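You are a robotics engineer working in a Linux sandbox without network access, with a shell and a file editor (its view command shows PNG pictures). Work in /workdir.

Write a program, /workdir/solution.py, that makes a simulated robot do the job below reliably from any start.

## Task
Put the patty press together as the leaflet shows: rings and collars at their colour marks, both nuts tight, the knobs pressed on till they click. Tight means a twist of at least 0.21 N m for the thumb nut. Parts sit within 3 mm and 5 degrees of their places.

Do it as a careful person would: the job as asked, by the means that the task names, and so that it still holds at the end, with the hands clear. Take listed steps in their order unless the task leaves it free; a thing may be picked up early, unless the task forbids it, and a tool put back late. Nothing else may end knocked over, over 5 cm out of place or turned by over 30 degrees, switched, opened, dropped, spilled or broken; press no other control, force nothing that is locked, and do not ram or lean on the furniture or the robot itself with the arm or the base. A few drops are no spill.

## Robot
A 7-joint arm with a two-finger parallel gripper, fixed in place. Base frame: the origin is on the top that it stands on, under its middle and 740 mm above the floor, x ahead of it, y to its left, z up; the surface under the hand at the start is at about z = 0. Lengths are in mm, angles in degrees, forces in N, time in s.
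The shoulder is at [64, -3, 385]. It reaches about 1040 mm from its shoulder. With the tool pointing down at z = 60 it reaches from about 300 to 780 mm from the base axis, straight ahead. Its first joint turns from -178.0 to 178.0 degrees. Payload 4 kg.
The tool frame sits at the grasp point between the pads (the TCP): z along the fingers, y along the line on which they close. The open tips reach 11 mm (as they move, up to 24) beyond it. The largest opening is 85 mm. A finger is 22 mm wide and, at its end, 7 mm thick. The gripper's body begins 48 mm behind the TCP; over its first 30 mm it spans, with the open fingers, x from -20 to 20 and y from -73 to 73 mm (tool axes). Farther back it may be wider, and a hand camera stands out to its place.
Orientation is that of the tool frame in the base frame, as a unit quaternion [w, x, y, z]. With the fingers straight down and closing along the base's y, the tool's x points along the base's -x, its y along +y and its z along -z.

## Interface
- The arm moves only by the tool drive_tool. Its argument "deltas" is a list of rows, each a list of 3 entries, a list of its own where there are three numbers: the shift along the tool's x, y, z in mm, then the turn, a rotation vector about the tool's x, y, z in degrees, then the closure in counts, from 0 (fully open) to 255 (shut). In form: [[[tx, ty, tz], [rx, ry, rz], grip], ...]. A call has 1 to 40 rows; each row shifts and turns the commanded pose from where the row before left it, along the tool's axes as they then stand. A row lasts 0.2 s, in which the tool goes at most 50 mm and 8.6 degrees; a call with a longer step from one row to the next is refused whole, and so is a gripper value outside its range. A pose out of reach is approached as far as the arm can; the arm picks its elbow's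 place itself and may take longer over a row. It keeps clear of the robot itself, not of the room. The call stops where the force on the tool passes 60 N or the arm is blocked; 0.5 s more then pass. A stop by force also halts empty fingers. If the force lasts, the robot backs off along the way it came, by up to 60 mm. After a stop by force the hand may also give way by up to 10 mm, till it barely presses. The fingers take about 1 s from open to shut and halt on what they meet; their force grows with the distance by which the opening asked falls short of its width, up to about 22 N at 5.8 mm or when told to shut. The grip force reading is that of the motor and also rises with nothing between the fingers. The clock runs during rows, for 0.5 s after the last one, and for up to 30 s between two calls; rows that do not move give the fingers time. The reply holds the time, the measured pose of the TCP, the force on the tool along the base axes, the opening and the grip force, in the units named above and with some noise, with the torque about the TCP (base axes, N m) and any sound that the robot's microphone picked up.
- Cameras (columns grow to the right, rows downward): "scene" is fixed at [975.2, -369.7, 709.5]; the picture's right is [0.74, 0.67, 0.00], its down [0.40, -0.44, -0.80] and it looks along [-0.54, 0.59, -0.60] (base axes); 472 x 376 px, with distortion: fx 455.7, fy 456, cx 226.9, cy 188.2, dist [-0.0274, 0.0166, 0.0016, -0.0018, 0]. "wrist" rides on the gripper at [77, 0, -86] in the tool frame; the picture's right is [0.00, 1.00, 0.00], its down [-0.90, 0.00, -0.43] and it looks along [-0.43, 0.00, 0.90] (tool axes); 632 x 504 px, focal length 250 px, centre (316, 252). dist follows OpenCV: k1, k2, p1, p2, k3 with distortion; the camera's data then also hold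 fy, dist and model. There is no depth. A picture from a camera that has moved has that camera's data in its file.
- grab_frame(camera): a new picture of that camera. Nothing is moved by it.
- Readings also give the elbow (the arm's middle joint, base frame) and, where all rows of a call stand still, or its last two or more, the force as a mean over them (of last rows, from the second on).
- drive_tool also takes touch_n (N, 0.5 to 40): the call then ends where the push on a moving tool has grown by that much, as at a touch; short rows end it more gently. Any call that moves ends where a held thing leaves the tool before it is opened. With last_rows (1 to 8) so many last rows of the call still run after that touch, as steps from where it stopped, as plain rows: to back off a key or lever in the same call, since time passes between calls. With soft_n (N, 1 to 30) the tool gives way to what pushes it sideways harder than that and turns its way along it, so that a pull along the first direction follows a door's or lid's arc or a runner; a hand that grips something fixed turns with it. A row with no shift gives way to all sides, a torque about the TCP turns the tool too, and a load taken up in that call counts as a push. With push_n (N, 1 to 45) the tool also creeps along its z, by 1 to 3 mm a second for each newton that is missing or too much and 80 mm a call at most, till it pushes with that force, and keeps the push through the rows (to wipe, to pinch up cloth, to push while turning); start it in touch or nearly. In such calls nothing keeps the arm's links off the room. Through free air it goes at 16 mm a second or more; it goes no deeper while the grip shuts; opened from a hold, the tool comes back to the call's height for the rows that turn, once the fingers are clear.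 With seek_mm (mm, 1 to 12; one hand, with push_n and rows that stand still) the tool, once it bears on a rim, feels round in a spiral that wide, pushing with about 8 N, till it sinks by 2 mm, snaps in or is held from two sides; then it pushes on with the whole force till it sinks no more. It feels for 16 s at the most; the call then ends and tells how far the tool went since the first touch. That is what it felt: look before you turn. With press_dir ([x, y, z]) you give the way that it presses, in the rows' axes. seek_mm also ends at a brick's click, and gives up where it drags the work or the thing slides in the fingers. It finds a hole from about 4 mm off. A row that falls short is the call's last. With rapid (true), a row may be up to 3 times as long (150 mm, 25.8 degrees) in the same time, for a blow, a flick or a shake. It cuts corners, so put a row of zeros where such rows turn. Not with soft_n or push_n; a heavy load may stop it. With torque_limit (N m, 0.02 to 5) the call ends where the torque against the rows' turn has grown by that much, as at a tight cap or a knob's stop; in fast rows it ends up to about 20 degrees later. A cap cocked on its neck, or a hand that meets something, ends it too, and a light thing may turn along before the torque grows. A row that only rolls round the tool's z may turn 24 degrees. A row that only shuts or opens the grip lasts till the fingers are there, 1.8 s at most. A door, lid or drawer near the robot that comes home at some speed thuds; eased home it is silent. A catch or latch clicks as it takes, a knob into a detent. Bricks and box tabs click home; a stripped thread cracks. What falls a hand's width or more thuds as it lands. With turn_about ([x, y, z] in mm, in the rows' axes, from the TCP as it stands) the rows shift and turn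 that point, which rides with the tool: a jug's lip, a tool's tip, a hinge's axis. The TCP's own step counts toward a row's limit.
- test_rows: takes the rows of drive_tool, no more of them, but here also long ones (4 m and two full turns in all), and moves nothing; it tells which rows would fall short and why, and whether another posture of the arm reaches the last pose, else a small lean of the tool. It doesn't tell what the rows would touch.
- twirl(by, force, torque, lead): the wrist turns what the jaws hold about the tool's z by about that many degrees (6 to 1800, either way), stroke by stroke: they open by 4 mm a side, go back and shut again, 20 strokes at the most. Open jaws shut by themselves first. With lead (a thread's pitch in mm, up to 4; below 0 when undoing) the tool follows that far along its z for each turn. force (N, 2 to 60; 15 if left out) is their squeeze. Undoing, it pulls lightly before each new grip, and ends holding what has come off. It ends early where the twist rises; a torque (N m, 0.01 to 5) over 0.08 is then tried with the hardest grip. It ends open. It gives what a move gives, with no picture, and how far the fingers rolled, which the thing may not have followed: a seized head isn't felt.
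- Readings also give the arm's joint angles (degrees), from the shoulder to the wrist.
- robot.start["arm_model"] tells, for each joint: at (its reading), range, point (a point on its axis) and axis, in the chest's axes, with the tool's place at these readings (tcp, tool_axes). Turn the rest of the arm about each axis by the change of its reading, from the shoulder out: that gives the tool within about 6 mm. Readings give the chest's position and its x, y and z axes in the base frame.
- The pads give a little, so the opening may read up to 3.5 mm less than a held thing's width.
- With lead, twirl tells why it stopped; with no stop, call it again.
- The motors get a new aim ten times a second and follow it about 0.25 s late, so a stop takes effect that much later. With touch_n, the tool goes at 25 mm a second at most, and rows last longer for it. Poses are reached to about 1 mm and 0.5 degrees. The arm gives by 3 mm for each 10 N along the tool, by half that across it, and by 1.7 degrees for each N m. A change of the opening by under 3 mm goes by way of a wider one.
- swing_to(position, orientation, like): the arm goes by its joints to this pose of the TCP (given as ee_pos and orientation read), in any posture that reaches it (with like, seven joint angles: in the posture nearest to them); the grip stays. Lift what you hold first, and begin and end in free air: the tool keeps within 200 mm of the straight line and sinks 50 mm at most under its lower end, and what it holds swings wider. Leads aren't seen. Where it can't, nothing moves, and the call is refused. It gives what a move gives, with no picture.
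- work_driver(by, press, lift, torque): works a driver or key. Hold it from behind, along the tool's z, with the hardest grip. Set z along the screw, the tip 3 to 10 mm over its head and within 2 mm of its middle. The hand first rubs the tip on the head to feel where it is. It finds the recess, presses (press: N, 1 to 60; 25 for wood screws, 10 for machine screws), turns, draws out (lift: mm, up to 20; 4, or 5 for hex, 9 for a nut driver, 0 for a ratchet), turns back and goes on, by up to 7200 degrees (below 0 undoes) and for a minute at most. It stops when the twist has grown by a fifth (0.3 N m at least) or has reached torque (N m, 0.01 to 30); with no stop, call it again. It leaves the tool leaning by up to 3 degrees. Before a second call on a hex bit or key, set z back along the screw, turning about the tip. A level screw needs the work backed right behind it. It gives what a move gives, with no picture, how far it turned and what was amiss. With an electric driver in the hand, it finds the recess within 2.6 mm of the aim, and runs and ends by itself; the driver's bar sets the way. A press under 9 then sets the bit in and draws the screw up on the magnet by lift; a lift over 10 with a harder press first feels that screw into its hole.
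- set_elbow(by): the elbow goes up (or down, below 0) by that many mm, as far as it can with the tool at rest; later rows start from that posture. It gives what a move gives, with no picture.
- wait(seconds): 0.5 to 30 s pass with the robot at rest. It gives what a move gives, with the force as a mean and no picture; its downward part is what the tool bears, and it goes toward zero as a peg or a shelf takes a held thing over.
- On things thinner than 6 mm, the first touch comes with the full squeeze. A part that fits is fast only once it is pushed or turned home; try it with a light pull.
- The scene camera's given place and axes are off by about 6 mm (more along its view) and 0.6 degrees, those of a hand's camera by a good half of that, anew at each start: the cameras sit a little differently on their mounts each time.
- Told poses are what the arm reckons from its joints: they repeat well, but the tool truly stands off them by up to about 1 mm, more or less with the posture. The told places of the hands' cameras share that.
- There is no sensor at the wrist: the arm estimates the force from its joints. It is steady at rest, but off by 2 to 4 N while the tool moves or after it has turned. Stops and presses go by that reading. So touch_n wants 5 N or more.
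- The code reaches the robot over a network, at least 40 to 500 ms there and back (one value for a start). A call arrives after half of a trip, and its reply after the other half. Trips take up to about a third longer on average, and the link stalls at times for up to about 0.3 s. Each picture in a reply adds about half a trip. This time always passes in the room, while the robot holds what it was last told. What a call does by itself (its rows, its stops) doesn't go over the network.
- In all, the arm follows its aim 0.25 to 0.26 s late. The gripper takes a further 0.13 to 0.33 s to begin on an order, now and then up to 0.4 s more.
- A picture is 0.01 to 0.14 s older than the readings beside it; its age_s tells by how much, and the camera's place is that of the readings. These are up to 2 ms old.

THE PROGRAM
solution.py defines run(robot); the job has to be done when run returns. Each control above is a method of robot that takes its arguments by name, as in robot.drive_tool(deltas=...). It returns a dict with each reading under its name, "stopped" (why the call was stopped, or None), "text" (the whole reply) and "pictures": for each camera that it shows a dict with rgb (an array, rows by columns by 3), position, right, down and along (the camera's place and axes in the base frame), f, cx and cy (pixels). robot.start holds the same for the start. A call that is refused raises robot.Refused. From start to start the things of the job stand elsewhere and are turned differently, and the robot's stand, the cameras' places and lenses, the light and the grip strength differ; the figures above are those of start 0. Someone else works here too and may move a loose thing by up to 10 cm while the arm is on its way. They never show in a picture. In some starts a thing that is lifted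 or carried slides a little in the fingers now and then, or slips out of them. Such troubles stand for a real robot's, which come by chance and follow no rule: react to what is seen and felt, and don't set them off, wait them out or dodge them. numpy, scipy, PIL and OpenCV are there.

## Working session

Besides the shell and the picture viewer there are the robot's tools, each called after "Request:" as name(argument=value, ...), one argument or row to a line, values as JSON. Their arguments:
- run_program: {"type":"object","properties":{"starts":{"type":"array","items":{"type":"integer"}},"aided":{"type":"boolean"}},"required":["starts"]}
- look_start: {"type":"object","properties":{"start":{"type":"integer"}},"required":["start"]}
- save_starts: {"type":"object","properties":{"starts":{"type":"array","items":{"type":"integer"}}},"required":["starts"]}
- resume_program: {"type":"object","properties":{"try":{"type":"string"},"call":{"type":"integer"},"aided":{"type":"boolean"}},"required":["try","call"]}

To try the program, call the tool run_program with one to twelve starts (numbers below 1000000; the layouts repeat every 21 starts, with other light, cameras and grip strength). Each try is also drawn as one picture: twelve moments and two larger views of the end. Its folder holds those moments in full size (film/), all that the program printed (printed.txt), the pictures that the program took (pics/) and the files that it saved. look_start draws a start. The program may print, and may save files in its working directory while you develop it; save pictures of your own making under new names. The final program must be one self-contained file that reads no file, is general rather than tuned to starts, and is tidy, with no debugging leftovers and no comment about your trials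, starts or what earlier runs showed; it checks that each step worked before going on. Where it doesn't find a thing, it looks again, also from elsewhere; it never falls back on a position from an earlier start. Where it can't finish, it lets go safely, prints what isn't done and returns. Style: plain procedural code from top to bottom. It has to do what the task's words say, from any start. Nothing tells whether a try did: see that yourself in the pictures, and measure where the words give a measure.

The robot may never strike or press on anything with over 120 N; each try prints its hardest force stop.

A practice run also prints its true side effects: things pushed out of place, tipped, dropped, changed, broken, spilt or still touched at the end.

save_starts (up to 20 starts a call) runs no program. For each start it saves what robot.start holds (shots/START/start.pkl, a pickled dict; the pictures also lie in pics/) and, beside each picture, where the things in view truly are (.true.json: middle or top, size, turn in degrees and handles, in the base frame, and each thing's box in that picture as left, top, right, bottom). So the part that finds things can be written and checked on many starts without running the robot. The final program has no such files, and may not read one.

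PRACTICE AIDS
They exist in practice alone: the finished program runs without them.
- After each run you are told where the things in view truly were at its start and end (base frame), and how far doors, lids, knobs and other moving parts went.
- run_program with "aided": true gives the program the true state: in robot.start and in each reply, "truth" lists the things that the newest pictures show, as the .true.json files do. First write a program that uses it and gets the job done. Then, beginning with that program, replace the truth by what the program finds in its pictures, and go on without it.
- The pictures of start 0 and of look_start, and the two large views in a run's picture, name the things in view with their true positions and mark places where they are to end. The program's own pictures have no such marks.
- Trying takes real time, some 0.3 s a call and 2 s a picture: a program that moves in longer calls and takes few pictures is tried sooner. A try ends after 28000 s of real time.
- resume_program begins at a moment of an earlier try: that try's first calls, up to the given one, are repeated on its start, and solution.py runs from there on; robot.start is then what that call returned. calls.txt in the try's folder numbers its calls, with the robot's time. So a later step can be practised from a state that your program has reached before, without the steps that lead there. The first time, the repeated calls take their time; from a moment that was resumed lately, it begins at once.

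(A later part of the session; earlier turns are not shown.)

View /workdir/pics/a.png

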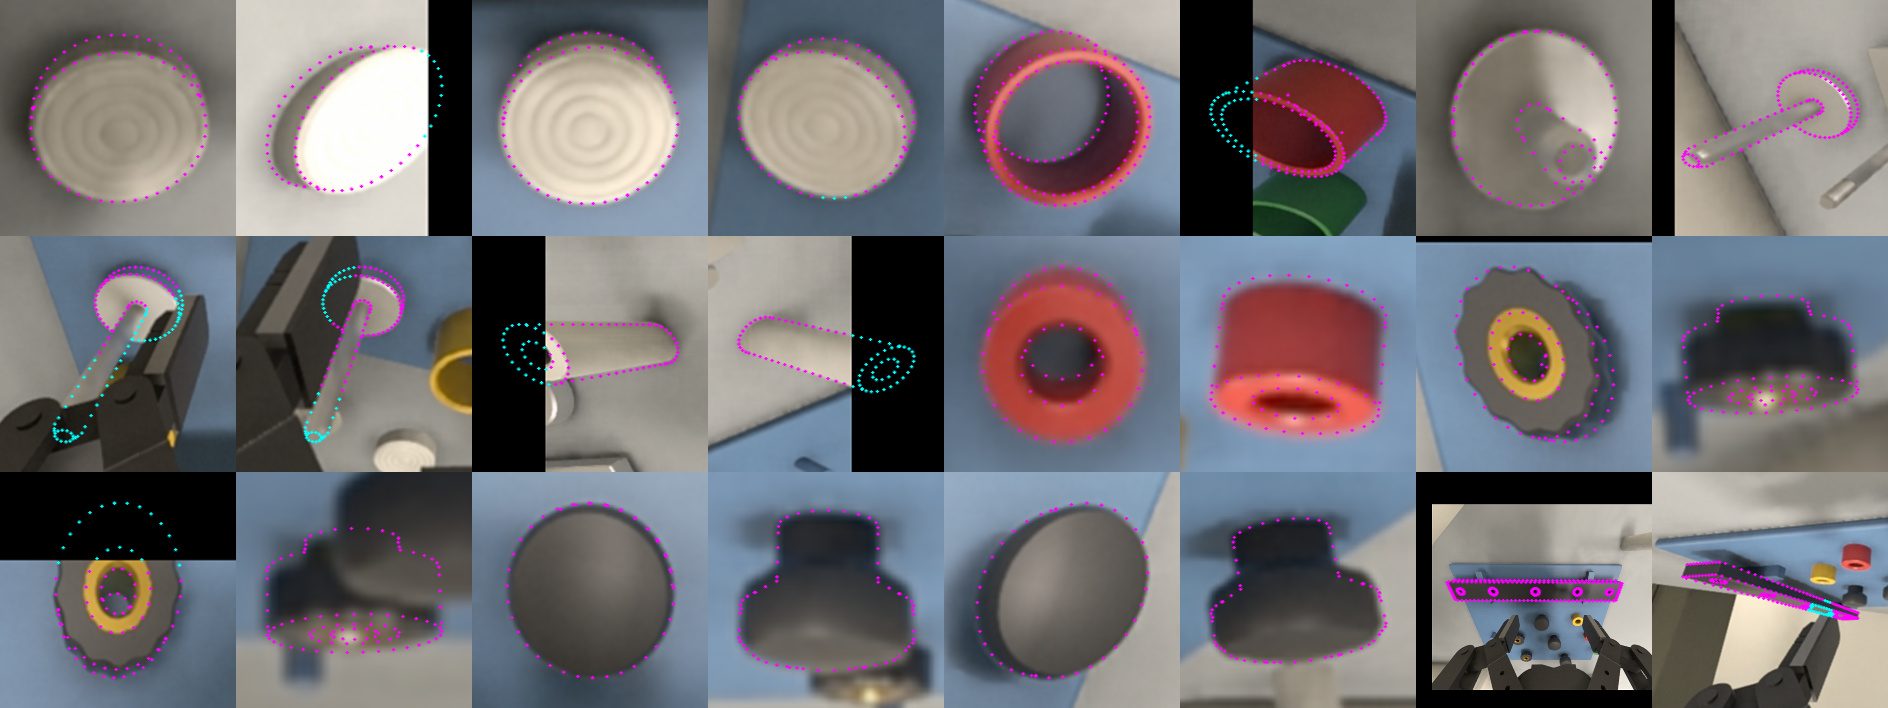

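```bash
cd /workdir && ls && cat src/1_head.py
```

```text
dev
pics
runs
shots
solution.py
src
start0
"""Puts the patty press together in the leaflet's order.

Every part is found by fitting its outline to pictures of the wrist camera.
Lengths are in mm and angles in degrees. A pose is a pair: a place and a 3 x 3
matrix of axes. A part's place is the middle of its foot; its z axis points up
when it stands as it does in the press.
"""
from functools import lru_cache
from itertools import product
from types import SimpleNamespace

import cv2
import numpy as np
from scipy.spatial import ConvexHull, cKDTree
from scipy.spatial.transform import Rotation

UP = np.array([0.0, 0.0, 1.0])
LEVEL = np.eye(3)

# Round parts: outer wall as (radius, height) from the foot up, radius of the
# bore, circles that show as edges, and circles that show only on the outline.
SHAPES = {
    "disc": dict(wall=[(23, 0), (23, 10), (22.3, 10.8)], bore=0,
                 rims=[(23, 0.3), (22.8, 10.4), (4, 0)], soft=[]),
    "ring": dict(wall=[(27.9, 0), (27.9, 32)], bore=23.8,
                 rims=[(27.8, 0.2), (27.8, 31.8), (23.8, 0.2), (23.8, 31.8)], soft=[]),
    "plunger": dict(wall=[(22.8, 0), (22.8, 8), (5, 8), (5, 81), (3.2, 84)], bore=0,
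                    rims=[(22.7, 0.3), (22.7, 7.8), (5, 8), (3.2, 84)], soft=[(5, 81)]),
    "sleeve": dict(wall=[(10, 0), (10, 58)], bore=4.7,
                   rims=[(10, 0), (10, 58), (4.7, 0.3), (4.7, 57.7)], soft=[]),
    "collar": dict(wall=[(11, 0), (11, 14)], bore=5.7,
                   rims=[(11, 0), (11, 14), (5.7, 0.3), (5.7, 13.7)], soft=[]),
    "nut": dict(wall=[(8, 0), (8, 5), (14.5, 5), (14.5, 16)], bore=4,
                rims=[(14.5, 16), (7.5, 16), (4, 16), (8, 0), (4, 0)], soft=[(14.5, 5)]),
    "knob": dict(wall=[(9, 0), (9, 11), (15.3, 15), (15.3, 21), (13, 23.3), (7, 24.8), (0.1, 25.3)], bore=0,
                 rims=[(5, 0)], soft=[(9, 0), (15.3, 15), (15.3, 21), (13, 23.3), (7, 24.8)]),
}
BRIDGE_SIZE = (135, 16, 10)
BRIDGE_HOLES = [(-120, 5), (-68, 6), (0, 6), (68, 6), (120, 5)]
BASE_SIZE = (134, 54.1, 14)
STATIONS = (-68, 0, 68)
POSTS = (-120, 120)
POST_TOP = 97
MARK_Y, MARK_SIZE = -44.2, (22.85, 6.5)
BOARD_TOP = 8

state = SimpleNamespace()


# ---------------------------------------------------------------- geometry

def unit(v):
    return v / (np.linalg.norm(v, axis=-1, keepdims=True) + 1e-12)


def length(v):
    return np.linalg.norm(v, axis=-1)


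def dot(a, b):
    return (a * b).sum(-1)


def turn(vector):
    """The matrix of a rotation vector given in degrees."""
    return cv2.Rodrigues(np.radians(np.asarray(vector, float)))[0]


def turn_vector(axes):
    return np.degrees(Rotation.from_matrix(axes).as_rotvec())


def angle_about(a, b, axis):
    return np.degrees(np.arctan2(dot(np.cross(a, b), axis), dot(a, b)))


def angle_between(a, b):
    return np.degrees(np.arccos(np.clip(dot(a, b), -1, 1)))


def turn_onto(a, b):
    """The least rotation that takes direction a to direction b."""
    return turn(unit(np.cross(a, b + [1e-7, 2e-7, 0])) * angle_between(a, b))


def to_world(pose, points):
    return np.asarray(points) @ pose[1].T + pose[0]


def to_local(pose, points):
    return (np.asarray(points) - pose[0]) @ pose[1]


def compose(outer, inner):
    return to_world(outer, inner[0]), outer[1] @ inner[1]


def invert(pose):
    return -pose[0] @ pose[1], pose[1].T


def grid(*ranges):
    return np.stack(np.meshgrid(*ranges, indexing="ij"), -1).reshape(-1, len(ranges)).astype(float)


def box_points(low, high, spacing):
    """Points all over the surface of a box."""
    points = grid(*[np.linspace(a, b, int((b - a) / spacing) + 2) for a, b in zip(low, high)])
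    return points[(np.isclose(points, low) | np.isclose(points, high)).any(1)]


def circle(radius, height, spacing, x=0.0):
    """Rows of point and tangent round a level circle."""
    a = np.linspace(0, 2 * np.pi, max(12, int(2 * np.pi * radius / spacing)), endpoint=False)
    return np.c_[x + radius * np.cos(a), radius * np.sin(a), height + 0 * a, -np.sin(a), np.cos(a), 0 * a]


def segment(a, b, spacing):
    """Rows of point and tangent along a straight edge, short of its ends."""
    a, b = np.array(a, float), np.array(b, float)
    count = max(1, round(length(b - a) / spacing))
    return np.c_[a + (np.arange(count)[:, None] + 0.5) / count * (b - a), np.tile(unit(b - a), (count, 1))]


# ---------------------------------------------------------------- shapes of the parts

def height_of(kind):
    return BRIDGE_SIZE[2] if kind == "bridge" else BASE_SIZE[2] if kind == "base" else SHAPES[kind]["wall"][-1][1]


def radius_of(kind):
    return BRIDGE_SIZE[1] if kind == "bridge" else max(r for r, _ in SHAPES[kind]["wall"])


def middle_of(kind, pose):
    return to_world(pose, UP * height_of(kind) / 2)


@lru_cache(None)
def surface(kind, spacing=4.0):
    """Points all over a part, in its own axes."""
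    if kind in SHAPES:
        shape = SHAPES[kind]
        path = [(shape["bore"], 0)] + shape["wall"] + [(shape["bore"], height_of(kind))]
        rows = np.vstack([segment((*a, 0), (*b, 0), spacing) for a, b in zip(path, path[1:])])
        return np.vstack([circle(r, h, spacing)[:, :3] for r, h in rows[:, :2]])
    x, y, z = BRIDGE_SIZE if kind == "bridge" else BASE_SIZE
    boxes = [((-x, -y, 0), (x, y, z))]
    if kind == "base":
        boxes += [((p - 4, -4, z), (p + 4, 4, POST_TOP)) for p in POSTS]
        boxes += [((p - 3, -3, z), (p + 3, 3, z + 7)) for p in STATIONS]
    return np.vstack([box_points(low, high, spacing) for low, high in boxes])


def runs_through(kind, points, rays):
    """Whether the rays from these points pass through a round part."""
    shape = SHAPES[kind]
    radii, heights = np.array(shape["wall"], float).T
    probe = points[:, None] + rays[:, None] * np.geomspace(1, 85, 36)[:, None]
    r, h = np.hypot(probe[..., 0], probe[..., 1]), probe[..., 2]
    solid = (r < np.interp(h, heights, radii) - 0.25) & (r >= shape["bore"] * 1.04)
    return (solid & (h > 0.35) & (h < heights[-1] - 0.35)).any(1)


@lru_cache(None)
def round_model(kind, elevation, distance):
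    """Edges and surface points of a round part that show to an eye in its x-z plane."""
    shape = SHAPES[kind]
    eye = distance * np.array([np.cos(np.radians(elevation)), 0, np.sin(np.radians(elevation))])
    spacing = 1.8 + radius_of(kind) / 16
    edges = [circle(r, h, spacing) for r, h in shape["rims"]]
    outline = [circle(r, h, spacing) for r, h in shape["soft"]]
    for (r0, h0), (r1, h1) in zip(shape["wall"], shape["wall"][1:]):
        if h1 - h0 > 1:
            c = (r0 + (r1 - r0) / (h1 - h0) * (eye[2] - h0)) / max(eye[0], 1e-3)
            for s in (np.sqrt(1 - c * c), -np.sqrt(1 - c * c)) if abs(c) < 1 else ():
                edges.append(segment((r0 * c, r0 * s, h0), (r1 * c, r1 * s, h1), spacing * distance / eye[0]))
    edges += [rows[~runs_through(kind, rows[:, :3], unit(rows[:, :3] - eye))] for rows in outline]
    edges = np.vstack(edges)
    skin = surface(kind, 2 * spacing)
    skin = skin[~runs_through(kind, skin, unit(eye - skin)) & runs_through(kind, skin, unit(skin - eye))]
    return edges[~runs_through(kind, edges[:, :3], unit(eye - edges[:, :3]))], skin[::1 + len(skin) // 40]


def bridge_model(eye):
    x, y, top = BRIDGE_SIZE
    near, far = (top, 0) if eye[2] > top / 2 else (0, top)
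    edges = [circle(r, near, 2.5, at) for at, r in BRIDGE_HOLES]
    for s in (-1, 1):
        edges += [segment((-x, s * y, z), (x, s * y, z), 7) for z in (near, far) if z == near or s * eye[1] > y]
        edges += [segment((s * x, -y, z), (s * x, y, z), 3) for z in (near, far) if z == near or s * eye[0] > x]
    return np.vstack(edges), grid(np.linspace(-130, 130, 14), (-10, 10), [near])


def base_model(eye):
    x, y, top = BASE_SIZE
    a, b = MARK_SIZE
    edges = []
    for s in (-1, 1):
        edges += [segment((4 - x, s * y, top), (x - 4, s * y, top), 7),
                  segment((s * x, 4 - y, top), (s * x, y - 4, top), 5)]
        for at in STATIONS:
            edges += [segment((at - a + 4, MARK_Y + s * b, top), (at + a - 4, MARK_Y + s * b, top), 3),
                      segment((at + s * a, MARK_Y - 3, top), (at + s * a, MARK_Y + 3, top), 1)]
        for at in POSTS:
            foot = np.array([at, 0, 0]) + 3.9 * s * unit(np.cross(UP, eye - [at, 0, 0]))
            edges.append(segment(foot + 20 * UP, foot + 92 * UP, 6))
    return np.vstack(edges), grid(STATIONS, [MARK_Y], [top])


def model(kind, pose, eye):
    """Edge points, their tangents and surface points of a part as an eye sees them."""
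    eye = to_local(pose, eye)
    if kind in SHAPES:
        elevation = 2 * round(np.degrees(np.arctan2(eye[2], np.hypot(eye[0], eye[1]))) / 2)
        edges, skin = round_model(kind, elevation, 1.4 ** round(np.log(length(eye)) / np.log(1.4)))
        pose = pose[0], pose[1] @ turn(UP * np.degrees(np.arctan2(eye[1], eye[0])))
    else:
        edges, skin = bridge_model(eye) if kind == "bridge" else base_model(eye)
    return to_world(pose, edges[:, :3]), edges[:, 3:] @ pose[1].T, to_world(pose, skin)


# ---------------------------------------------------------------- shape of the robot

STAND = ((-100, -140, 68), (120, 220, 102))
POLE = np.array([-55.0, 160.0])


def tip_depth(opening):
    """How far the finger tips reach beyond the TCP."""
    return np.sqrt(57.15 ** 2 - (opening / 2 - 5.5) ** 2) - 32.55


def hand_boxes(opening):
    """The hand as boxes in the tool's axes; the first seven are fingers and palm."""
    gap, tip = opening / 2, tip_depth(opening)
    boxes = []
    for x, thick, back, front in ((11, 7.5, 12, 0), (11, 15, 40, 12), (18, 32, 66, 40)):
        boxes += [((-x, gap, tip - back), (x, gap + thick, tip - front)),
                  ((-x, -gap - thick, tip - back), (x, -gap, tip - front))]
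    span = 62 + opening / 7
    return np.array(boxes + [((-20, -span, -100), (20, span, -48)), ((-46, -46, -300), (46, 46, -78)),
                             ((40, -19, -118), (97, 19, -76)), ((35, -50, -170), (78, 50, -130)),
                             ((-63, -22, -138), (-35, 22, -82))], float)
```

```bash
cd /workdir && cat src/2_vision.py && cat dev/lib.py
```

```text
# ---------------------------------------------------------------- pictures

def camera_axes(picture):
    u, _, v = np.linalg.svd(np.array([picture["right"], picture["down"], picture["along"]], float).T)
    return u @ v


def colour_masks(rgb):
    """Which pixels have which of the parts' colours, with the colour cast taken out."""
    sample = rgb[::4, ::4].reshape(-1, 3)
    grey = sample[(sample.min(1) > 0.72 * sample.max(1)) & (sample.min(1) > 60) & (sample.max(1) < 245)]
    white = np.median(grey, 0) if len(grey) > 100 else np.full(3, 150, np.float32)
    r, g, b = np.moveaxis((rgb + 4) / (white + 4), -1, 0)
    most, least = np.maximum(np.maximum(r, g), b), np.minimum(np.minimum(r, g), b)
    masks = dict(red=(r > 1.45 * g) & (r > 1.4 * b) & (g - b < 0.35 * (r - b)),
                 yellow=(r > 1.35 * b) & (g - b > 0.45 * (r - b)) & (g < 1.12 * r),
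                 green=(g > 1.2 * r) & (g > 1.1 * b),
                 blue=(b > 1.35 * r) & (b > 1.08 * g) & (b - r > 0.1),
                 black=(most < 0.75) & (most - least < 0.16),
                 pale=(most > 0.3) & (least > 0.7 * most))
    masks["black"] |= cv2.dilate(masks["black"].astype(np.uint8), np.ones((7, 7))).astype(bool) & masks["yellow"]
    return {name: mask.astype(np.uint8) for name, mask in masks.items()}


def edge_field(smooth):
    """Edge direction at twice its angle, with a strength that levels off at 1."""
    gx, gy = cv2.Scharr(smooth, -1, 1, 0) / 32, cv2.Scharr(smooth, -1, 0, 1) / 32
    field = np.dstack([(gx * gx - gy * gy).sum(2), 2 * (gx * gy).sum(2)])
    power = (gx * gx + gy * gy).sum(2)
    floor = 20 + 4 * np.median(power) + 0.15 * cv2.dilate(power, np.ones((5, 5)))
    return cv2.GaussianBlur(field / (power + floor)[..., None], (0, 0), 0.8)


def make_view(picture, tool=None, opening=85.0):
    """A picture made ready for measuring. A wrist picture comes with the tool's pose."""
    smooth = cv2.GaussianBlur(np.asarray(picture["rgb"], np.float32), (0, 0), 0.6)
    view = SimpleNamespace(smooth=smooth, colours=colour_masks(smooth), field=edge_field(smooth), tool=tool,
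                           told=(np.array(picture["position"], float), camera_axes(picture)),
                           focal=picture["f"], centre=np.array([picture["cx"], picture["cy"]], float),
                           clear=np.zeros(smooth.shape[:2], np.uint8))
    view.clear[4:-4, 4:-4] = 1
    if tool is None:
        return view
    return hiding(view, [to_world(tool, grid(*box.T)) for box in hand_boxes(opening)[:7]])


def camera_of(view):
    return view.told if view.tool is None else compose(view.tool, state.mount)


def project(view, points):
    local = to_local(camera_of(view), points)
    return local[..., :2] / np.maximum(local[..., 2:], 1) * view.focal + view.centre


def rays_of(view, pixels):
    flat = (np.asarray(pixels, float) - view.centre) / view.focal
    return np.concatenate([flat, np.ones_like(flat[..., :1])], -1) @ camera_of(view)[1].T


def on_level(view, pixels, z):
    eye, rays = camera_of(view)[0], rays_of(view, pixels)
    return eye + rays * (z - eye[2]) / np.minimum(rays[..., 2:], -1e-3)


def sample(image, pixels, how=cv2.INTER_LINEAR):
    flat = np.clip(pixels, -100, 5000).astype(np.float32).reshape(len(pixels), -1, 2)
    if not flat.size:
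        return np.zeros(pixels.shape[:-1] + image.shape[2:], image.dtype)
    return cv2.remap(image, flat, None, how).reshape(pixels.shape[:-1] + image.shape[2:])


def shows(view, points):
    return sample(view.clear, project(view, points), cv2.INTER_NEAREST) > 0


def hiding(view, bodies):
    """The view without the pixels that these convex bodies cover."""
    clear = view.clear.copy()
    for points in bodies:
        hull = cv2.convexHull(np.clip(project(view, points), -3000, 3000).astype(np.int32))
        cv2.fillConvexPoly(clear, hull, 0)
        cv2.polylines(clear, [hull], True, 0, 3)
    return SimpleNamespace(**{**vars(view), "clear": clear})


# ---------------------------------------------------------------- fitting outlines

def outline_pixels(view, points, tangents):
    pixels = project(view, points)
    along = unit(project(view, points + 0.1 * tangents) - pixels)
    return pixels, np.stack([-along[..., 1], along[..., 0]], -1)


def nearest_edges(view, kind, pose, reach):
    """For each edge point that shows: the point, how its picture moves across the edge for
    each mm that it moves, the offset in pixels to the nearest like edge, and that edge's weight."""
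    eye, axes = camera_of(view)
    points, tangents, _ = model(kind, pose, eye)
    keep = shows(view, points)
    points = points[keep]
    if not len(points):
        return points, points, np.zeros(0), np.zeros(0)
    pixels, normals = outline_pixels(view, points, tangents[keep])
    steps = np.arange(-reach - 1.5, reach + 1.6, 0.5)
    line = pixels[:, None] + steps[:, None] * normals[:, None]
    side = (normals[:, ::-1] * [1, -1])[:, None]
    left, mid, right = (sample(view.smooth, line + s * side, cv2.INTER_CUBIC) for s in (-1, 0, 1))
    profile = (left + 2 * mid + right) / 4
    across = length(profile[:, 2:] - profile[:, :-2])
    a, b, c = across[:, :-2], across[:, 1:-1], across[:, 2:]
    peak = (b > a) & (b >= c) & (b > length(right - left)[:, 2:-2] * 0.9)
    weight = peak * b * b / (b * b + 30 + 0.1 * b.max(1, keepdims=True) ** 2)
    offset = steps[2:-2] + 0.25 * (a - c) / np.minimum(a - 2 * b + c, -1e-6) * peak
    best = np.arange(len(points)), (weight * np.exp(-0.7 * (offset / reach) ** 2)).argmax(1)
    local = to_local((eye, axes), points)
    slope = np.c_[normals, -dot(normals, local[:, :2]) / local[:, 2]] * view.focal / local[:, 2:]
    return points, slope @ axes.T, offset[best], weight[best]


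def robust_solve(matrix, offsets, weights, scale, prior, pull):
    """Least squares that discounts outliers; prior is the weight that draws the step to pull."""
    step = np.zeros(matrix.shape[1])
    for width in (3, 1.5, 1, 1):
        w = weights / (1 + ((offsets - matrix @ step) / (width * scale)) ** 2) ** 2
        step = np.linalg.solve(matrix.T @ (matrix * w[:, None]) + np.diag(prior),
                               matrix.T @ (w * offsets) + prior * pull)
    return step


def nudged(pose, pivot, step):
    """The pose shifted by step[:3] and turned about the pivot by step[3:]."""
    rotation = turn(step[3:])
    return pivot + step[:3] + rotation @ (pose[0] - pivot), rotation @ pose[1]


def motion_rows(points, slopes, pivot):
    return np.c_[slopes, np.radians(np.cross(points - pivot, slopes))]


def fit(views, kind, pose, freedom, reaches=(4, 3, 2, 1.5), frame=LEVEL, pivot=None):
    """Draws a part's outline onto the edges in the views. freedom says how far it is
    likely to be off along and about the axes of frame."""
    prior = 1 / np.maximum(np.array(freedom, float), 1e-3) ** 2
    basis = np.kron(np.eye(2), frame)
    total = np.zeros(6)
    for reach in reaches:
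        about = middle_of(kind, pose) if pivot is None else pivot
        points, slopes, offsets, weights = map(np.concatenate, zip(*[nearest_edges(v, kind, pose, reach) for v in views]))
        step = robust_solve(motion_rows(points, slopes, about) @ basis, offsets, weights, reach / 2, prior, -total)
        pose, total = nudged(pose, about, basis @ step), total + step
    return pose


def support(views, kind, colour, pose):
    """How well the views bear out that the part is at this pose, from 0 to 1."""
    edge = tint = count = 0.0
    for view in views:
        points, _, offsets, weights = nearest_edges(view, kind, pose, 1.5)
        every, _, skin = model(kind, pose, camera_of(view)[0])
        skin = skin[shows(view, skin)]
        if len(points) and (len(skin) or not colour):
            share = len(points) / len(every)
            edge += share * np.mean(weights * np.exp(-(offsets / 1.1) ** 2))
            tint += share * (np.mean(sample(view.colours[colour], project(view, skin))) if colour else 1)
            count += share
    return edge / max(count, 0.3) * min(1, tint / count / 0.75) if count else 0.0


def match(view, kind, colour, pose, shifts):
    """A quick score for the part at each of many small shifts from a pose."""
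    points, tangents, skin = model(kind, pose, camera_of(view)[0])
    thin = 1 + len(points) // 70
    pixels, n = outline_pixels(view, points[::thin], tangents[::thin])
    wanted = np.c_[n[:, 0] ** 2 - n[:, 1] ** 2, 2 * n[:, 0] * n[:, 1]].astype(np.float32)
    middle = middle_of(kind, pose)
    moves = (project(view, middle + shifts) - project(view, middle))[:, None]
    edge = sample(view.field, pixels + moves).reshape(len(shifts), -1) @ wanted.ravel() / len(pixels)
    tint = sample(view.colours[colour], project(view, skin[::2]) + moves).mean(1)
    return edge * np.minimum(1, tint / 0.7)


def calibrate(views, things):
    """Finds how the wrist camera truly sits, from things seen in views from many sides.
    things lists (kind, pose, freedom); their bettered poses are returned."""
    poses = [pose for _, pose, _ in things]
    prior = 1 / np.maximum(np.concatenate([[3, 3, 3, 0.4, 0.4, 0.4]] + [f for _, _, f in things]), 1e-3) ** 2
    for reach in (7, 5, 4, 3, 2, 1.5, 1.5):
        rows = []
        for view, (k, (kind, _, _)) in product(views, enumerate(things)):
            eye, axes = camera_of(view)
            points, slopes, offsets, weights = nearest_edges(view, kind, poses[k], reach)
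            block = np.zeros((len(points), len(prior)))
            block[:, :6] = -motion_rows(points, slopes, eye) @ np.kron(np.eye(2), view.tool[1])
            block[:, 6 * k + 6:6 * k + 12] = motion_rows(points, slopes, poses[k][0])
            rows.append((block, offsets, weights))
        step = robust_solve(*map(np.concatenate, zip(*rows)), reach / 2, prior, 0)
        state.mount = nudged(state.mount, state.mount[0], step[:6])
        poses = [nudged(pose, pose[0], step[6 * k + 6:6 * k + 12]) for k, pose in enumerate(poses)]
    return poses


import glob,pickle,time,json,sys
src=''.join(open(f).read() for f in sorted(glob.glob('/workdir/src/[0-9]*.py')))
open('/tmp/sol_all.py','w').write(src)
exec(compile(src,'/tmp/sol_all.py','exec'))
from PIL import Image
np.set_printoptions(precision=2,suppress=True,linewidth=160)
CAM_AX=Rotation.from_euler('xyz',[-25.47,0,90],degrees=True).as_matrix()
state.mount=(np.array([76.6,0,-86.6]),CAM_AX)
def oldview(f):
    d=pickle.load(open(f,'rb'));v=make_view(d,(d['ee_pos'],camera_axes(d)@CAM_AX.T),d['width']);return v
def crop(view,kind,pose,size=236,margin=1.35,text='',gam=.75):
    P,_,sk=model(kind,pose,camera_of(view)[0]);u=project(view,P);c=(u.min(0)+u.max(0))/2;r=max((u.max(0)-u.min(0)).max()/2*margin,15)
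    s=size/2/r;M=np.array([[s,0,size/2-s*c[0]],[0,s,size/2-s*c[1]]])
    im=(255*(cv2.warpAffine(view.smooth,M,(size,size),flags=cv2.INTER_CUBIC).clip(0,255)/255)**gam).astype('uint8')
    for q,ok in zip(u*s+M[:,2],shows(view,P)): cv2.circle(im,(int(q[0]*8),int(q[1]*8)),8,(255,0,255) if ok else (0,255,255),-1,cv2.LINE_AA,3)
    cv2.putText(im,text,(2,12),0,.42,(0,0,0),3);cv2.putText(im,text,(2,12),0,.42,(255,255,0),1)
    return im
def sheet(ims,cols=8,out='/workdir/pics/a.png'):
    ims=list(ims)
    while len(ims)%cols: ims.append(ims[0]*0)
    Image.fromarray(np.vstack([np.hstack(ims[i:i+cols]) for i in range(0,len(ims),cols)])).save(out)
```

```bash
cd /workdir && cat dev/base.py dev/arm0.py dev/e5h.py dev/e5.py dev/e6.py dev/util.py; ls runs; ls dev
```

```text
import numpy as np, cv2, pickle, time
from scipy.spatial.transform import Rotation as Rot

S = {}

def quat_R(q):
    return Rot.from_quat([q[1], q[2], q[3], q[0]]).as_matrix()
def R_quat(R):
    q = Rot.from_matrix(R).as_quat()
    return [float(q[3]), float(q[0]), float(q[1]), float(q[2])]
def note(r):
    S['r'] = r
    S['p'] = np.array(r['ee_pos'], float)
    S['R'] = quat_R(r['orientation'])
    return r
def init(robot):
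    S['robot'] = robot; S['g'] = 0; S['n'] = 0
    note(robot.start)
def down(yaw):
    """yaw: heading of tool -x (the camera looks that way)"""
    c, s = np.cos(np.radians(yaw)), np.sin(np.radians(yaw))
    return np.array([[-c, -s, 0], [-s, c, 0], [0, 0, -1.0]])
def rows_to(p0, R0, p1, R1, g, step=40, turn=8):
    rv = Rot.from_matrix(R0.T @ R1).as_rotvec()
    n = max(1, int(np.ceil(max(np.linalg.norm(p1 - p0) / step, np.degrees(np.linalg.norm(rv)) / turn))))
    rows = []
    for i in range(n):
        Ri = R0 @ Rot.from_rotvec(rv * i / n).as_matrix()
        rows.append([(Ri.T @ (p1 - p0) / n).tolist(), np.degrees(rv / n).tolist(), int(g)])
    return rows
def move(p, R=None, g=None, step=40, turn=8, still=0, **kw):
    p = np.array(p, float)
    if R is None: R = S['R']
    if g is not None: S['g'] = g
    rows = rows_to(S['p'], S['R'], p, R, S['g'], step, turn) + [[[0,0,0],[0,0,0],int(S['g'])]]*still
    for i in range(0, len(rows), 40):
        r = note(S['robot'].drive_tool(deltas=rows[i:i+40], **kw))
        if r['stopped']: break
    return r
def grip(g, n=1, **kw):
    S['g'] = g
    return note(S['robot'].drive_tool(deltas=[[[0,0,0],[0,0,0],int(g)]]*n, **kw))
def snap(name, cam='wrist'):
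    r = S['robot'].grab_frame(camera=cam)
    d = dict(r['pictures'][cam]); d['ee_pos'] = S['p']; d['R'] = S['R']; d['truth'] = r.get('truth'); d['width']=S['r']['gripper_width']
    pickle.dump(d, open(f'{name}.pkl', 'wb'))
    return r
def show(tag, r=None):
    r = r or S['r']
    print(tag, 't', r['time_s'], 'p', r['ee_pos'], 'F', r['force'], 'T', r['torque'], 'w', r['gripper_width'], r['grip_force'], 'q', r.get('joint angles'), r['stopped'])
CAM_P = np.array([77, 0, -86.]); CAM_R = np.array([[0, -0.9025, -0.4305], [1, 0, 0], [0, -0.4305, 0.9025]])
def cam_pose(c, target, up):
    a = np.array(target, float) - c; a /= np.linalg.norm(a)
    d = -np.array(up, float); d -= a * (d @ a); d /= np.linalg.norm(d)
    C = np.array([np.cross(d, a), d, a]).T
    R = C @ CAM_R.T
    R = Rot.from_matrix(R).as_matrix()
    return np.array(c) - R @ CAM_P, R
def ik(p, R):
    w = np.array(p) - 309.5 * R[:, 2] - [60, 0, 384.8]
    d = np.linalg.norm(w)
    c = (d * d - 420.8**2 - 314.4**2) / (2 * 420.8 * 314.4)
    if abs(c) > 1: return None
    j1, j4 = np.arctan2(w[1], w[0]), np.arccos(c)
    j2 = np.arctan2(np.hypot(w[0], w[1]), w[2]) - np.arctan2(314.4 * np.sin(j4), 420.8 + 314.4 * c)
    M = Rot.from_euler('ZY', [j1, j2 + j4]).as_matrix().T @ R @ np.diag([-1, -1, 1])
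    a, b, g = np.arctan2(M[1,2], M[0,2]), np.arccos(M[2,2]), np.arctan2(M[2,1], -M[2,0])
    return np.degrees([j1, j2, 0, j4, -a, b, -g])
def swing(p, R):
    q = ik(p, R)
    r = note(S['robot'].swing_to(position=[float(x) for x in p], orientation=R_quat(R), like=q.tolist()))
    print('  like', q.round(1).tolist(), 'err', (S['p']-p).round(1), np.degrees(Rot.from_matrix(S['R']@R.T).as_rotvec()).round(2))
    return r
def cnt(w): return int(np.clip(round((85.5 - w) / 0.336), 0, 255))
def tip(w): return 11 + np.sqrt(57.15**2 - (w / 2 - 5.5)**2) - 43.55
def err(p, R): return (S['p']-p).round(1).tolist(), np.degrees(Rot.from_matrix(S['R']@R.T).as_rotvec()).round(2).tolist()
def exact(p, R, **kw):
    p = np.array(p, float)
    out=[]
    for i in range(4):
        move(p, R, **kw); out.append(err(p, R))
        if np.linalg.norm((S['p'] - p)[:2]) < 0.25: break
    print('   exact', out)

def ik(p, R):
    w = np.array(p) - 309.5 * R[:, 2] - [60, 0, 384.8]
    d = np.linalg.norm(w)
    c = (d * d - 420.8**2 - 314.4**2) / (2 * 420.8 * 314.4)
    if abs(c) > 1: return None
    j1, j4 = np.arctan2(w[1], w[0]), np.arccos(c)
    j2 = np.arctan2(np.hypot(w[0], w[1]), w[2]) - np.arctan2(314.4 * np.sin(j4), 420.8 + 314.4 * c)
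    U = (Rot.from_rotvec(np.radians(np.arange(-30, 31, 5))[:, None] * w / d) * Rot.from_euler('ZY', [j1, j2])).as_matrix()
    M = (U @ Rot.from_euler('y', j4).as_matrix()).transpose(0, 2, 1) @ (R * [-1, -1, 1])
    def zyz(M, s): return np.arctan2(s*M[:,1,2], s*M[:,0,2]), s*np.arccos(M[:,2,2].clip(-1,1)), np.arctan2(s*M[:,2,1], -s*M[:,2,0])
    Q=[]
    for s in (1,-1):
        a,b,c = zyz(U,1); e,f,g = zyz(M,s)
        Q.append(np.degrees(np.c_[a,b,-c,a*0+j4,-e,f,-g]))
    Q=np.vstack(Q)
    return Q[np.argmin(Q[:,2]**2*2+Q[:,4]**2)]
def swing(p, R):
    p=np.array(p,float)
    q = ik(p, R)
    r = note(S['robot'].swing_to(position=[float(x) for x in p], orientation=R_quat(R), like=q.tolist()))
    if np.abs(q-r['joint angles']).max()>8 or r['stopped']: print('  like', q.round(1).tolist(), r['joint angles'], r['stopped'])
    S['cp'],S['cR']=p,R
    return r
def move(p, R=None, g=None, step=40, turn=8, still=0, **kw):
    p = np.array(p, float)
    if R is None: R = S['cR']
    if g is not None: S['g'] = g
    p0=S['cp']
    rows = rows_to(p0, S['cR'], p, R, S['g'], step, turn) + [[[0,0,0],[0,0,0],int(S['g'])]]*still
    for i in range(0, len(rows), 40):
        r = note(S['robot'].drive_tool(deltas=rows[i:i+40], **kw))
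        if r['stopped']: break
    S['cp'],S['cR']=p,R
    if r['stopped'] and "row's line" in r['stopped']:
        d=(p-p0)/np.linalg.norm(p-p0); S['cp']=p0+d*(d@(S['p']-p0))
    elif np.linalg.norm(S['p']-p)>3: S['cp'],S['cR']=S['p'],S['R']; print('SHORT',r['text'].split('\n')[9:])
    return r
def show(tag, r=None):
    r = r or S['r']
    ex={k:v for k,v in r.items() if k not in ('stopped', 'text', 'time_s', 'ee_pos', 'orientation', 'force', 'torque', 'gripper_width', 'grip_force', 'joint angles', 'elbow', 'chest position', 'chest axes', 'truth', 'pictures', 'arm_model','mean force') and not k.startswith(('stopped in','joints allow','hardest','stops so'))}
    print(tag, 't', r['time_s'], 'p', r['ee_pos'], 'F', r['force'], 'T', r['torque'], 'w', r['gripper_width'], r['grip_force'], (r['stopped'] or '')[:60], ex or '')
def init(robot):
    S['robot'] = robot; S['g'] = 0; S['n'] = 0
    note(robot.start); S['cp'],S['cR']=S['p'],S['R']
UP = np.array([0., 0., 1.])
SH=np.array([60,0,384.8]);L1,L2,L3=420.8,314.4,309.5
POLE=np.array([-55.,160.])
def unit(v): return v / (np.linalg.norm(v, axis=-1, keepdims=True) + 1e-12)
def dot(a,b): return (a*b).sum(-1)
def turn_angle(a,b,n): return np.degrees(np.arctan2(dot(np.cross(a,b),n),dot(a,b)))
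SW=np.tile(np.arange(-100,101,10.),2);BR=np.repeat([1.,-1.],21)
def postures(p,R):
    z,y=R[...,None,:,2],R[...,None,:,1]
    w=p[...,None,:]-L3*z-SH
    d=np.linalg.norm(w,axis=-1,keepdims=True);wh=w/d
    a=(d*d+L1*L1-L2*L2)/(2*d);h=np.sqrt(np.maximum(L1*L1-a*a,1))
    u=unit(UP-wh*wh[...,2:]);s=np.radians(SW)[:,None]
    E=a*wh+h*(np.cos(s)*u+np.sin(s)*np.cross(wh,u))
    e,f=unit(E),unit(w-E);n=unit(np.cross(E-a*wh,wh));y1=unit(np.cross(UP,e))
    m=unit(np.cross(f,z)+1e-6*n)*BR[:,None]
    q=np.stack([np.degrees(np.arctan2(e[...,1],e[...,0])),turn_angle(UP,e,y1),-turn_angle(y1,n,e),turn_angle(e,f,n),-turn_angle(n,m,f),turn_angle(f,z,m),-turn_angle(m,-y,z)],-1)
    t=np.linspace(0,1,12)[:,None]
    links=np.concatenate([E[...,None,:]*t,E[...,None,:]+(w-E)[...,None,:]*t],-2)+SH
    gap=np.linalg.norm(links[...,:2]-POLE,axis=-1).min(-1)
    room=np.minimum(q-[-175,-126,-175,8,-175,-117,-175],[175,126,175,149,175,117,175]-q)
    cost=(SW/40)**2+(q[...,4]/90)**2+(np.maximum(25-room,0)**2).sum(-1)/200+np.maximum(125-gap,0)**2/200
    return q,np.where((room.min(-1)>5)&(gap>92),cost,np.inf),gap
def swing(p, R, then=None):
    p=np.array(p,float)
    q,c,gap=postures(p,R)
    if then is not None: c=c+postures(np.array(then,float),R)[1]
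    k=c.argmin();q=q[k]
    if abs(SW[k])>20 or c[k]>5: print('  swivel',SW[k],c[k].round(1),gap[k].round(),q.round().tolist())
    r = note(S['robot'].swing_to(position=[float(x) for x in p], orientation=R_quat(R), like=q.tolist()))
    if np.abs(q-r['joint angles']).max()>8 or r['stopped']: print('  like', q.round(1).tolist(), r['joint angles'], r['stopped'])
    S['cp'],S['cR']=p,R
    return r
B=np.array([355.76,165.76,0]);BA=-86.82
def st(x): return B+x*np.array([np.cos(np.radians(BA)),np.sin(np.radians(BA)),0])
UP=np.array([0,0,1.])
def pitch(t): return Rot.from_euler('y',t,degrees=True).as_matrix()
def pick(name,xy,yaw,w,ztip,H=190,t=0):
    R=down(yaw)@pitch(t);p=np.array([xy[0],xy[1],ztip])-R[:,2]*tip(w)
    if xy[0]<150: swing([200,330,230.],down(260))
    swing([p[0],p[1],H],R,p)
    move(p+UP*60,R,g=cnt(min(85,w+(14 if w==56 else 24)))); snap(name+'_0')
    move(p,R,step=15); grip(255); show(name+' grip'); snap(name+'_1')
    move([p[0],p[1],H],R,step=25)
    if xy[0]<150: swing([200,330,230.],down(260))
def place(name,x,w,ztip,over,H=190,yaw=BA,t=0,release=True):
    R=down(yaw)@pitch(t);p=st(x)+UP*ztip-R[:,2]*tip(w)
    swing([p[0],p[1],H],R,p)
    move(p+UP*over,R,step=20); snap(name+'_2')
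    move(p-UP*3,R,step=3,touch_n=8); show(name+' down'); print('    ',err(p,R))
    if release:
        grip(cnt(w+12)); snap(name+'_3')
        move([p[0],p[1],H],R,step=25)
def run(robot):
    init(robot)
    for i,(xy,yaw,z,x,t) in enumerate((((244.8,117.4),212,0,0,-9),((52,388.5),270,8,-68,0),((-194,281.3),205,0,68,0))):
        pick(f'disc{i}',xy,yaw,46,z+3,t=t)
        place(f'disc{i}',x,46,17,12,t=t)
    for i,(xy,x) in enumerate((((138.4,270.2),-68),((-51.8,269.3),0),((45.9,271.2),68))):
        pick(f'ring{i}',xy,270,56,8+16,H=200)
        place(f'ring{i}',x,56,30,16)
    for i,(xy,yaw,z,x) in enumerate((((366,349.5),220,0,-68),((-39,346.3),270,8,0),((-166,358.3),200,0,68))):
        pick(f'plunger{i}',xy,yaw,10,z+58,H=220)
        place(f'plunger{i}',x,10,83,27,H=220)
    for i,(xy,yaw,x,t) in enumerate((((446.7,372.5),200,-120,0),((794,129.7),190,120,8))):
        pick(f'sleeve{i}',xy,yaw,20,38,H=200,t=t)
        place(f'sleeve{i}',x,20,52,88,H=200,t=t)
    pick('bridge',(724,274.6),270,32,20,H=170)
    place('bridge',0,32,72,43,H=170)
    snap('end')
def tw(name,**kw):
    r=note(S['robot'].twirl(**kw)); show(name); print('    ',[l for l in r['text'].split('\n')[9:] if not l.startswith(('chest','hardest','stops so'))]); S['cp'],S['cR']=S['p'],S['R']; S['g']=cnt(r['gripper_width']); snap(name); print(r['joint angles'])
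    return r
def run(robot):
    init(robot); S['g']=cnt(S['r']['gripper_width'])
    for i,(xy,x) in enumerate((((539.5,309.6),-120),((603.4,322.6),120))):
        pick(f'nut{i}',xy,200,30,8+7,H=170)
        place(f'nut{i}',x,30,97,13,H=170,release=False)
        snap(f'nut{i}_3')
        if i==0:
            tw('tw0',by=360,force=15,torque=0.3,lead=1.25)
            tw('tw1',by=720,force=15,torque=0.3,lead=1.25)
            tw('tw2',by=1800,force=15,torque=0.3,lead=1.25)
        else:
            tw('tw3',by=1800,force=15,torque=0.3,lead=3)
        move([S['p'][0],S['p'][1],180]); snap(f'nut{i}_4')
    for i,(xy,x) in enumerate((((609.1,159.6),-68),((656.1,193.7),0))):
        pick(f'collar{i}',xy,200,22,8+4,H=170)
        place(f'collar{i}',x,22,86,33,H=170)
    for i,(xy,x) in enumerate((((527.3,208.6),-68),((595.3,239.6),0))):
        pick(f'knob{i}',xy,200,31,8+12,H=180)
        place(f'knob{i}',x,31,108,20,H=180,release=False)
        for k in range(8):
            move(S['cp']-UP*1.5,still=2); show('press')
        snap(f'knob{i}_3')
        for k in range(6):
            move(S['cp']+UP*2.5,still=2); show('pull')
        grip(cnt(45)); move([S['p'][0],S['p'][1],190]); snap(f'knob{i}_4')
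    for k,y in enumerate((180,120,300)):
        swing([380,166,190],down(y)); snap(f'end{k}')
import numpy as np, cv2, pickle, json, glob
def ray(c,u,v):
    x=np.array([[[u,v]]],float)
    K=np.array([[c['f'],0,c['cx']],[0,c.get('fy',c['f']),c['cy']],[0,0,1]])
    n=cv2.undistortPoints(x,K,np.array(c.get('dist',[0]*5),float))[0,0]
    return np.array(c['right'])*n[0]+np.array(c['down'])*n[1]+np.array(c['along'])
def onz(c,u,v,z):
    d=ray(c,u,v); p=np.array(c['position']); return p+d*(z-p[2])/d[2]
def proj(c,P):
    P=np.atleast_2d(P)-c['position']
    X=np.stack([P@c['right'],P@c['down'],P@c['along']],-1)
    K=np.array([[c['f'],0,c['cx']],[0,c.get('fy',c['f']),c['cy']],[0,0,1]])
    return cv2.projectPoints(X.astype(float),np.zeros(3),np.zeros(3),K,np.array(c.get('dist',[0]*5),float))[0][:,0]
def tri(obs):
    A=np.zeros((3,3));b=np.zeros(3)
    for c,u,v in obs:
        d=ray(c,u,v);d/=np.linalg.norm(d);M=np.eye(3)-np.outer(d,d);A+=M;b+=M@np.array(c['position'])
    return np.linalg.solve(A,b)
def start(s): return pickle.load(open(f'/workdir/shots/{s}/start.pkl','rb'))
002_start1
004_start0
005_start0
006_start0
007_start0
008_start0
009_start0
010_start0
arm0.py
ba.py
base.py
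e1.py
e2.py
e3.py
e4.py
e5.py
e5h.py
e6.py
lib.py
sheet.py
t1.py
t2.py
util.py
```

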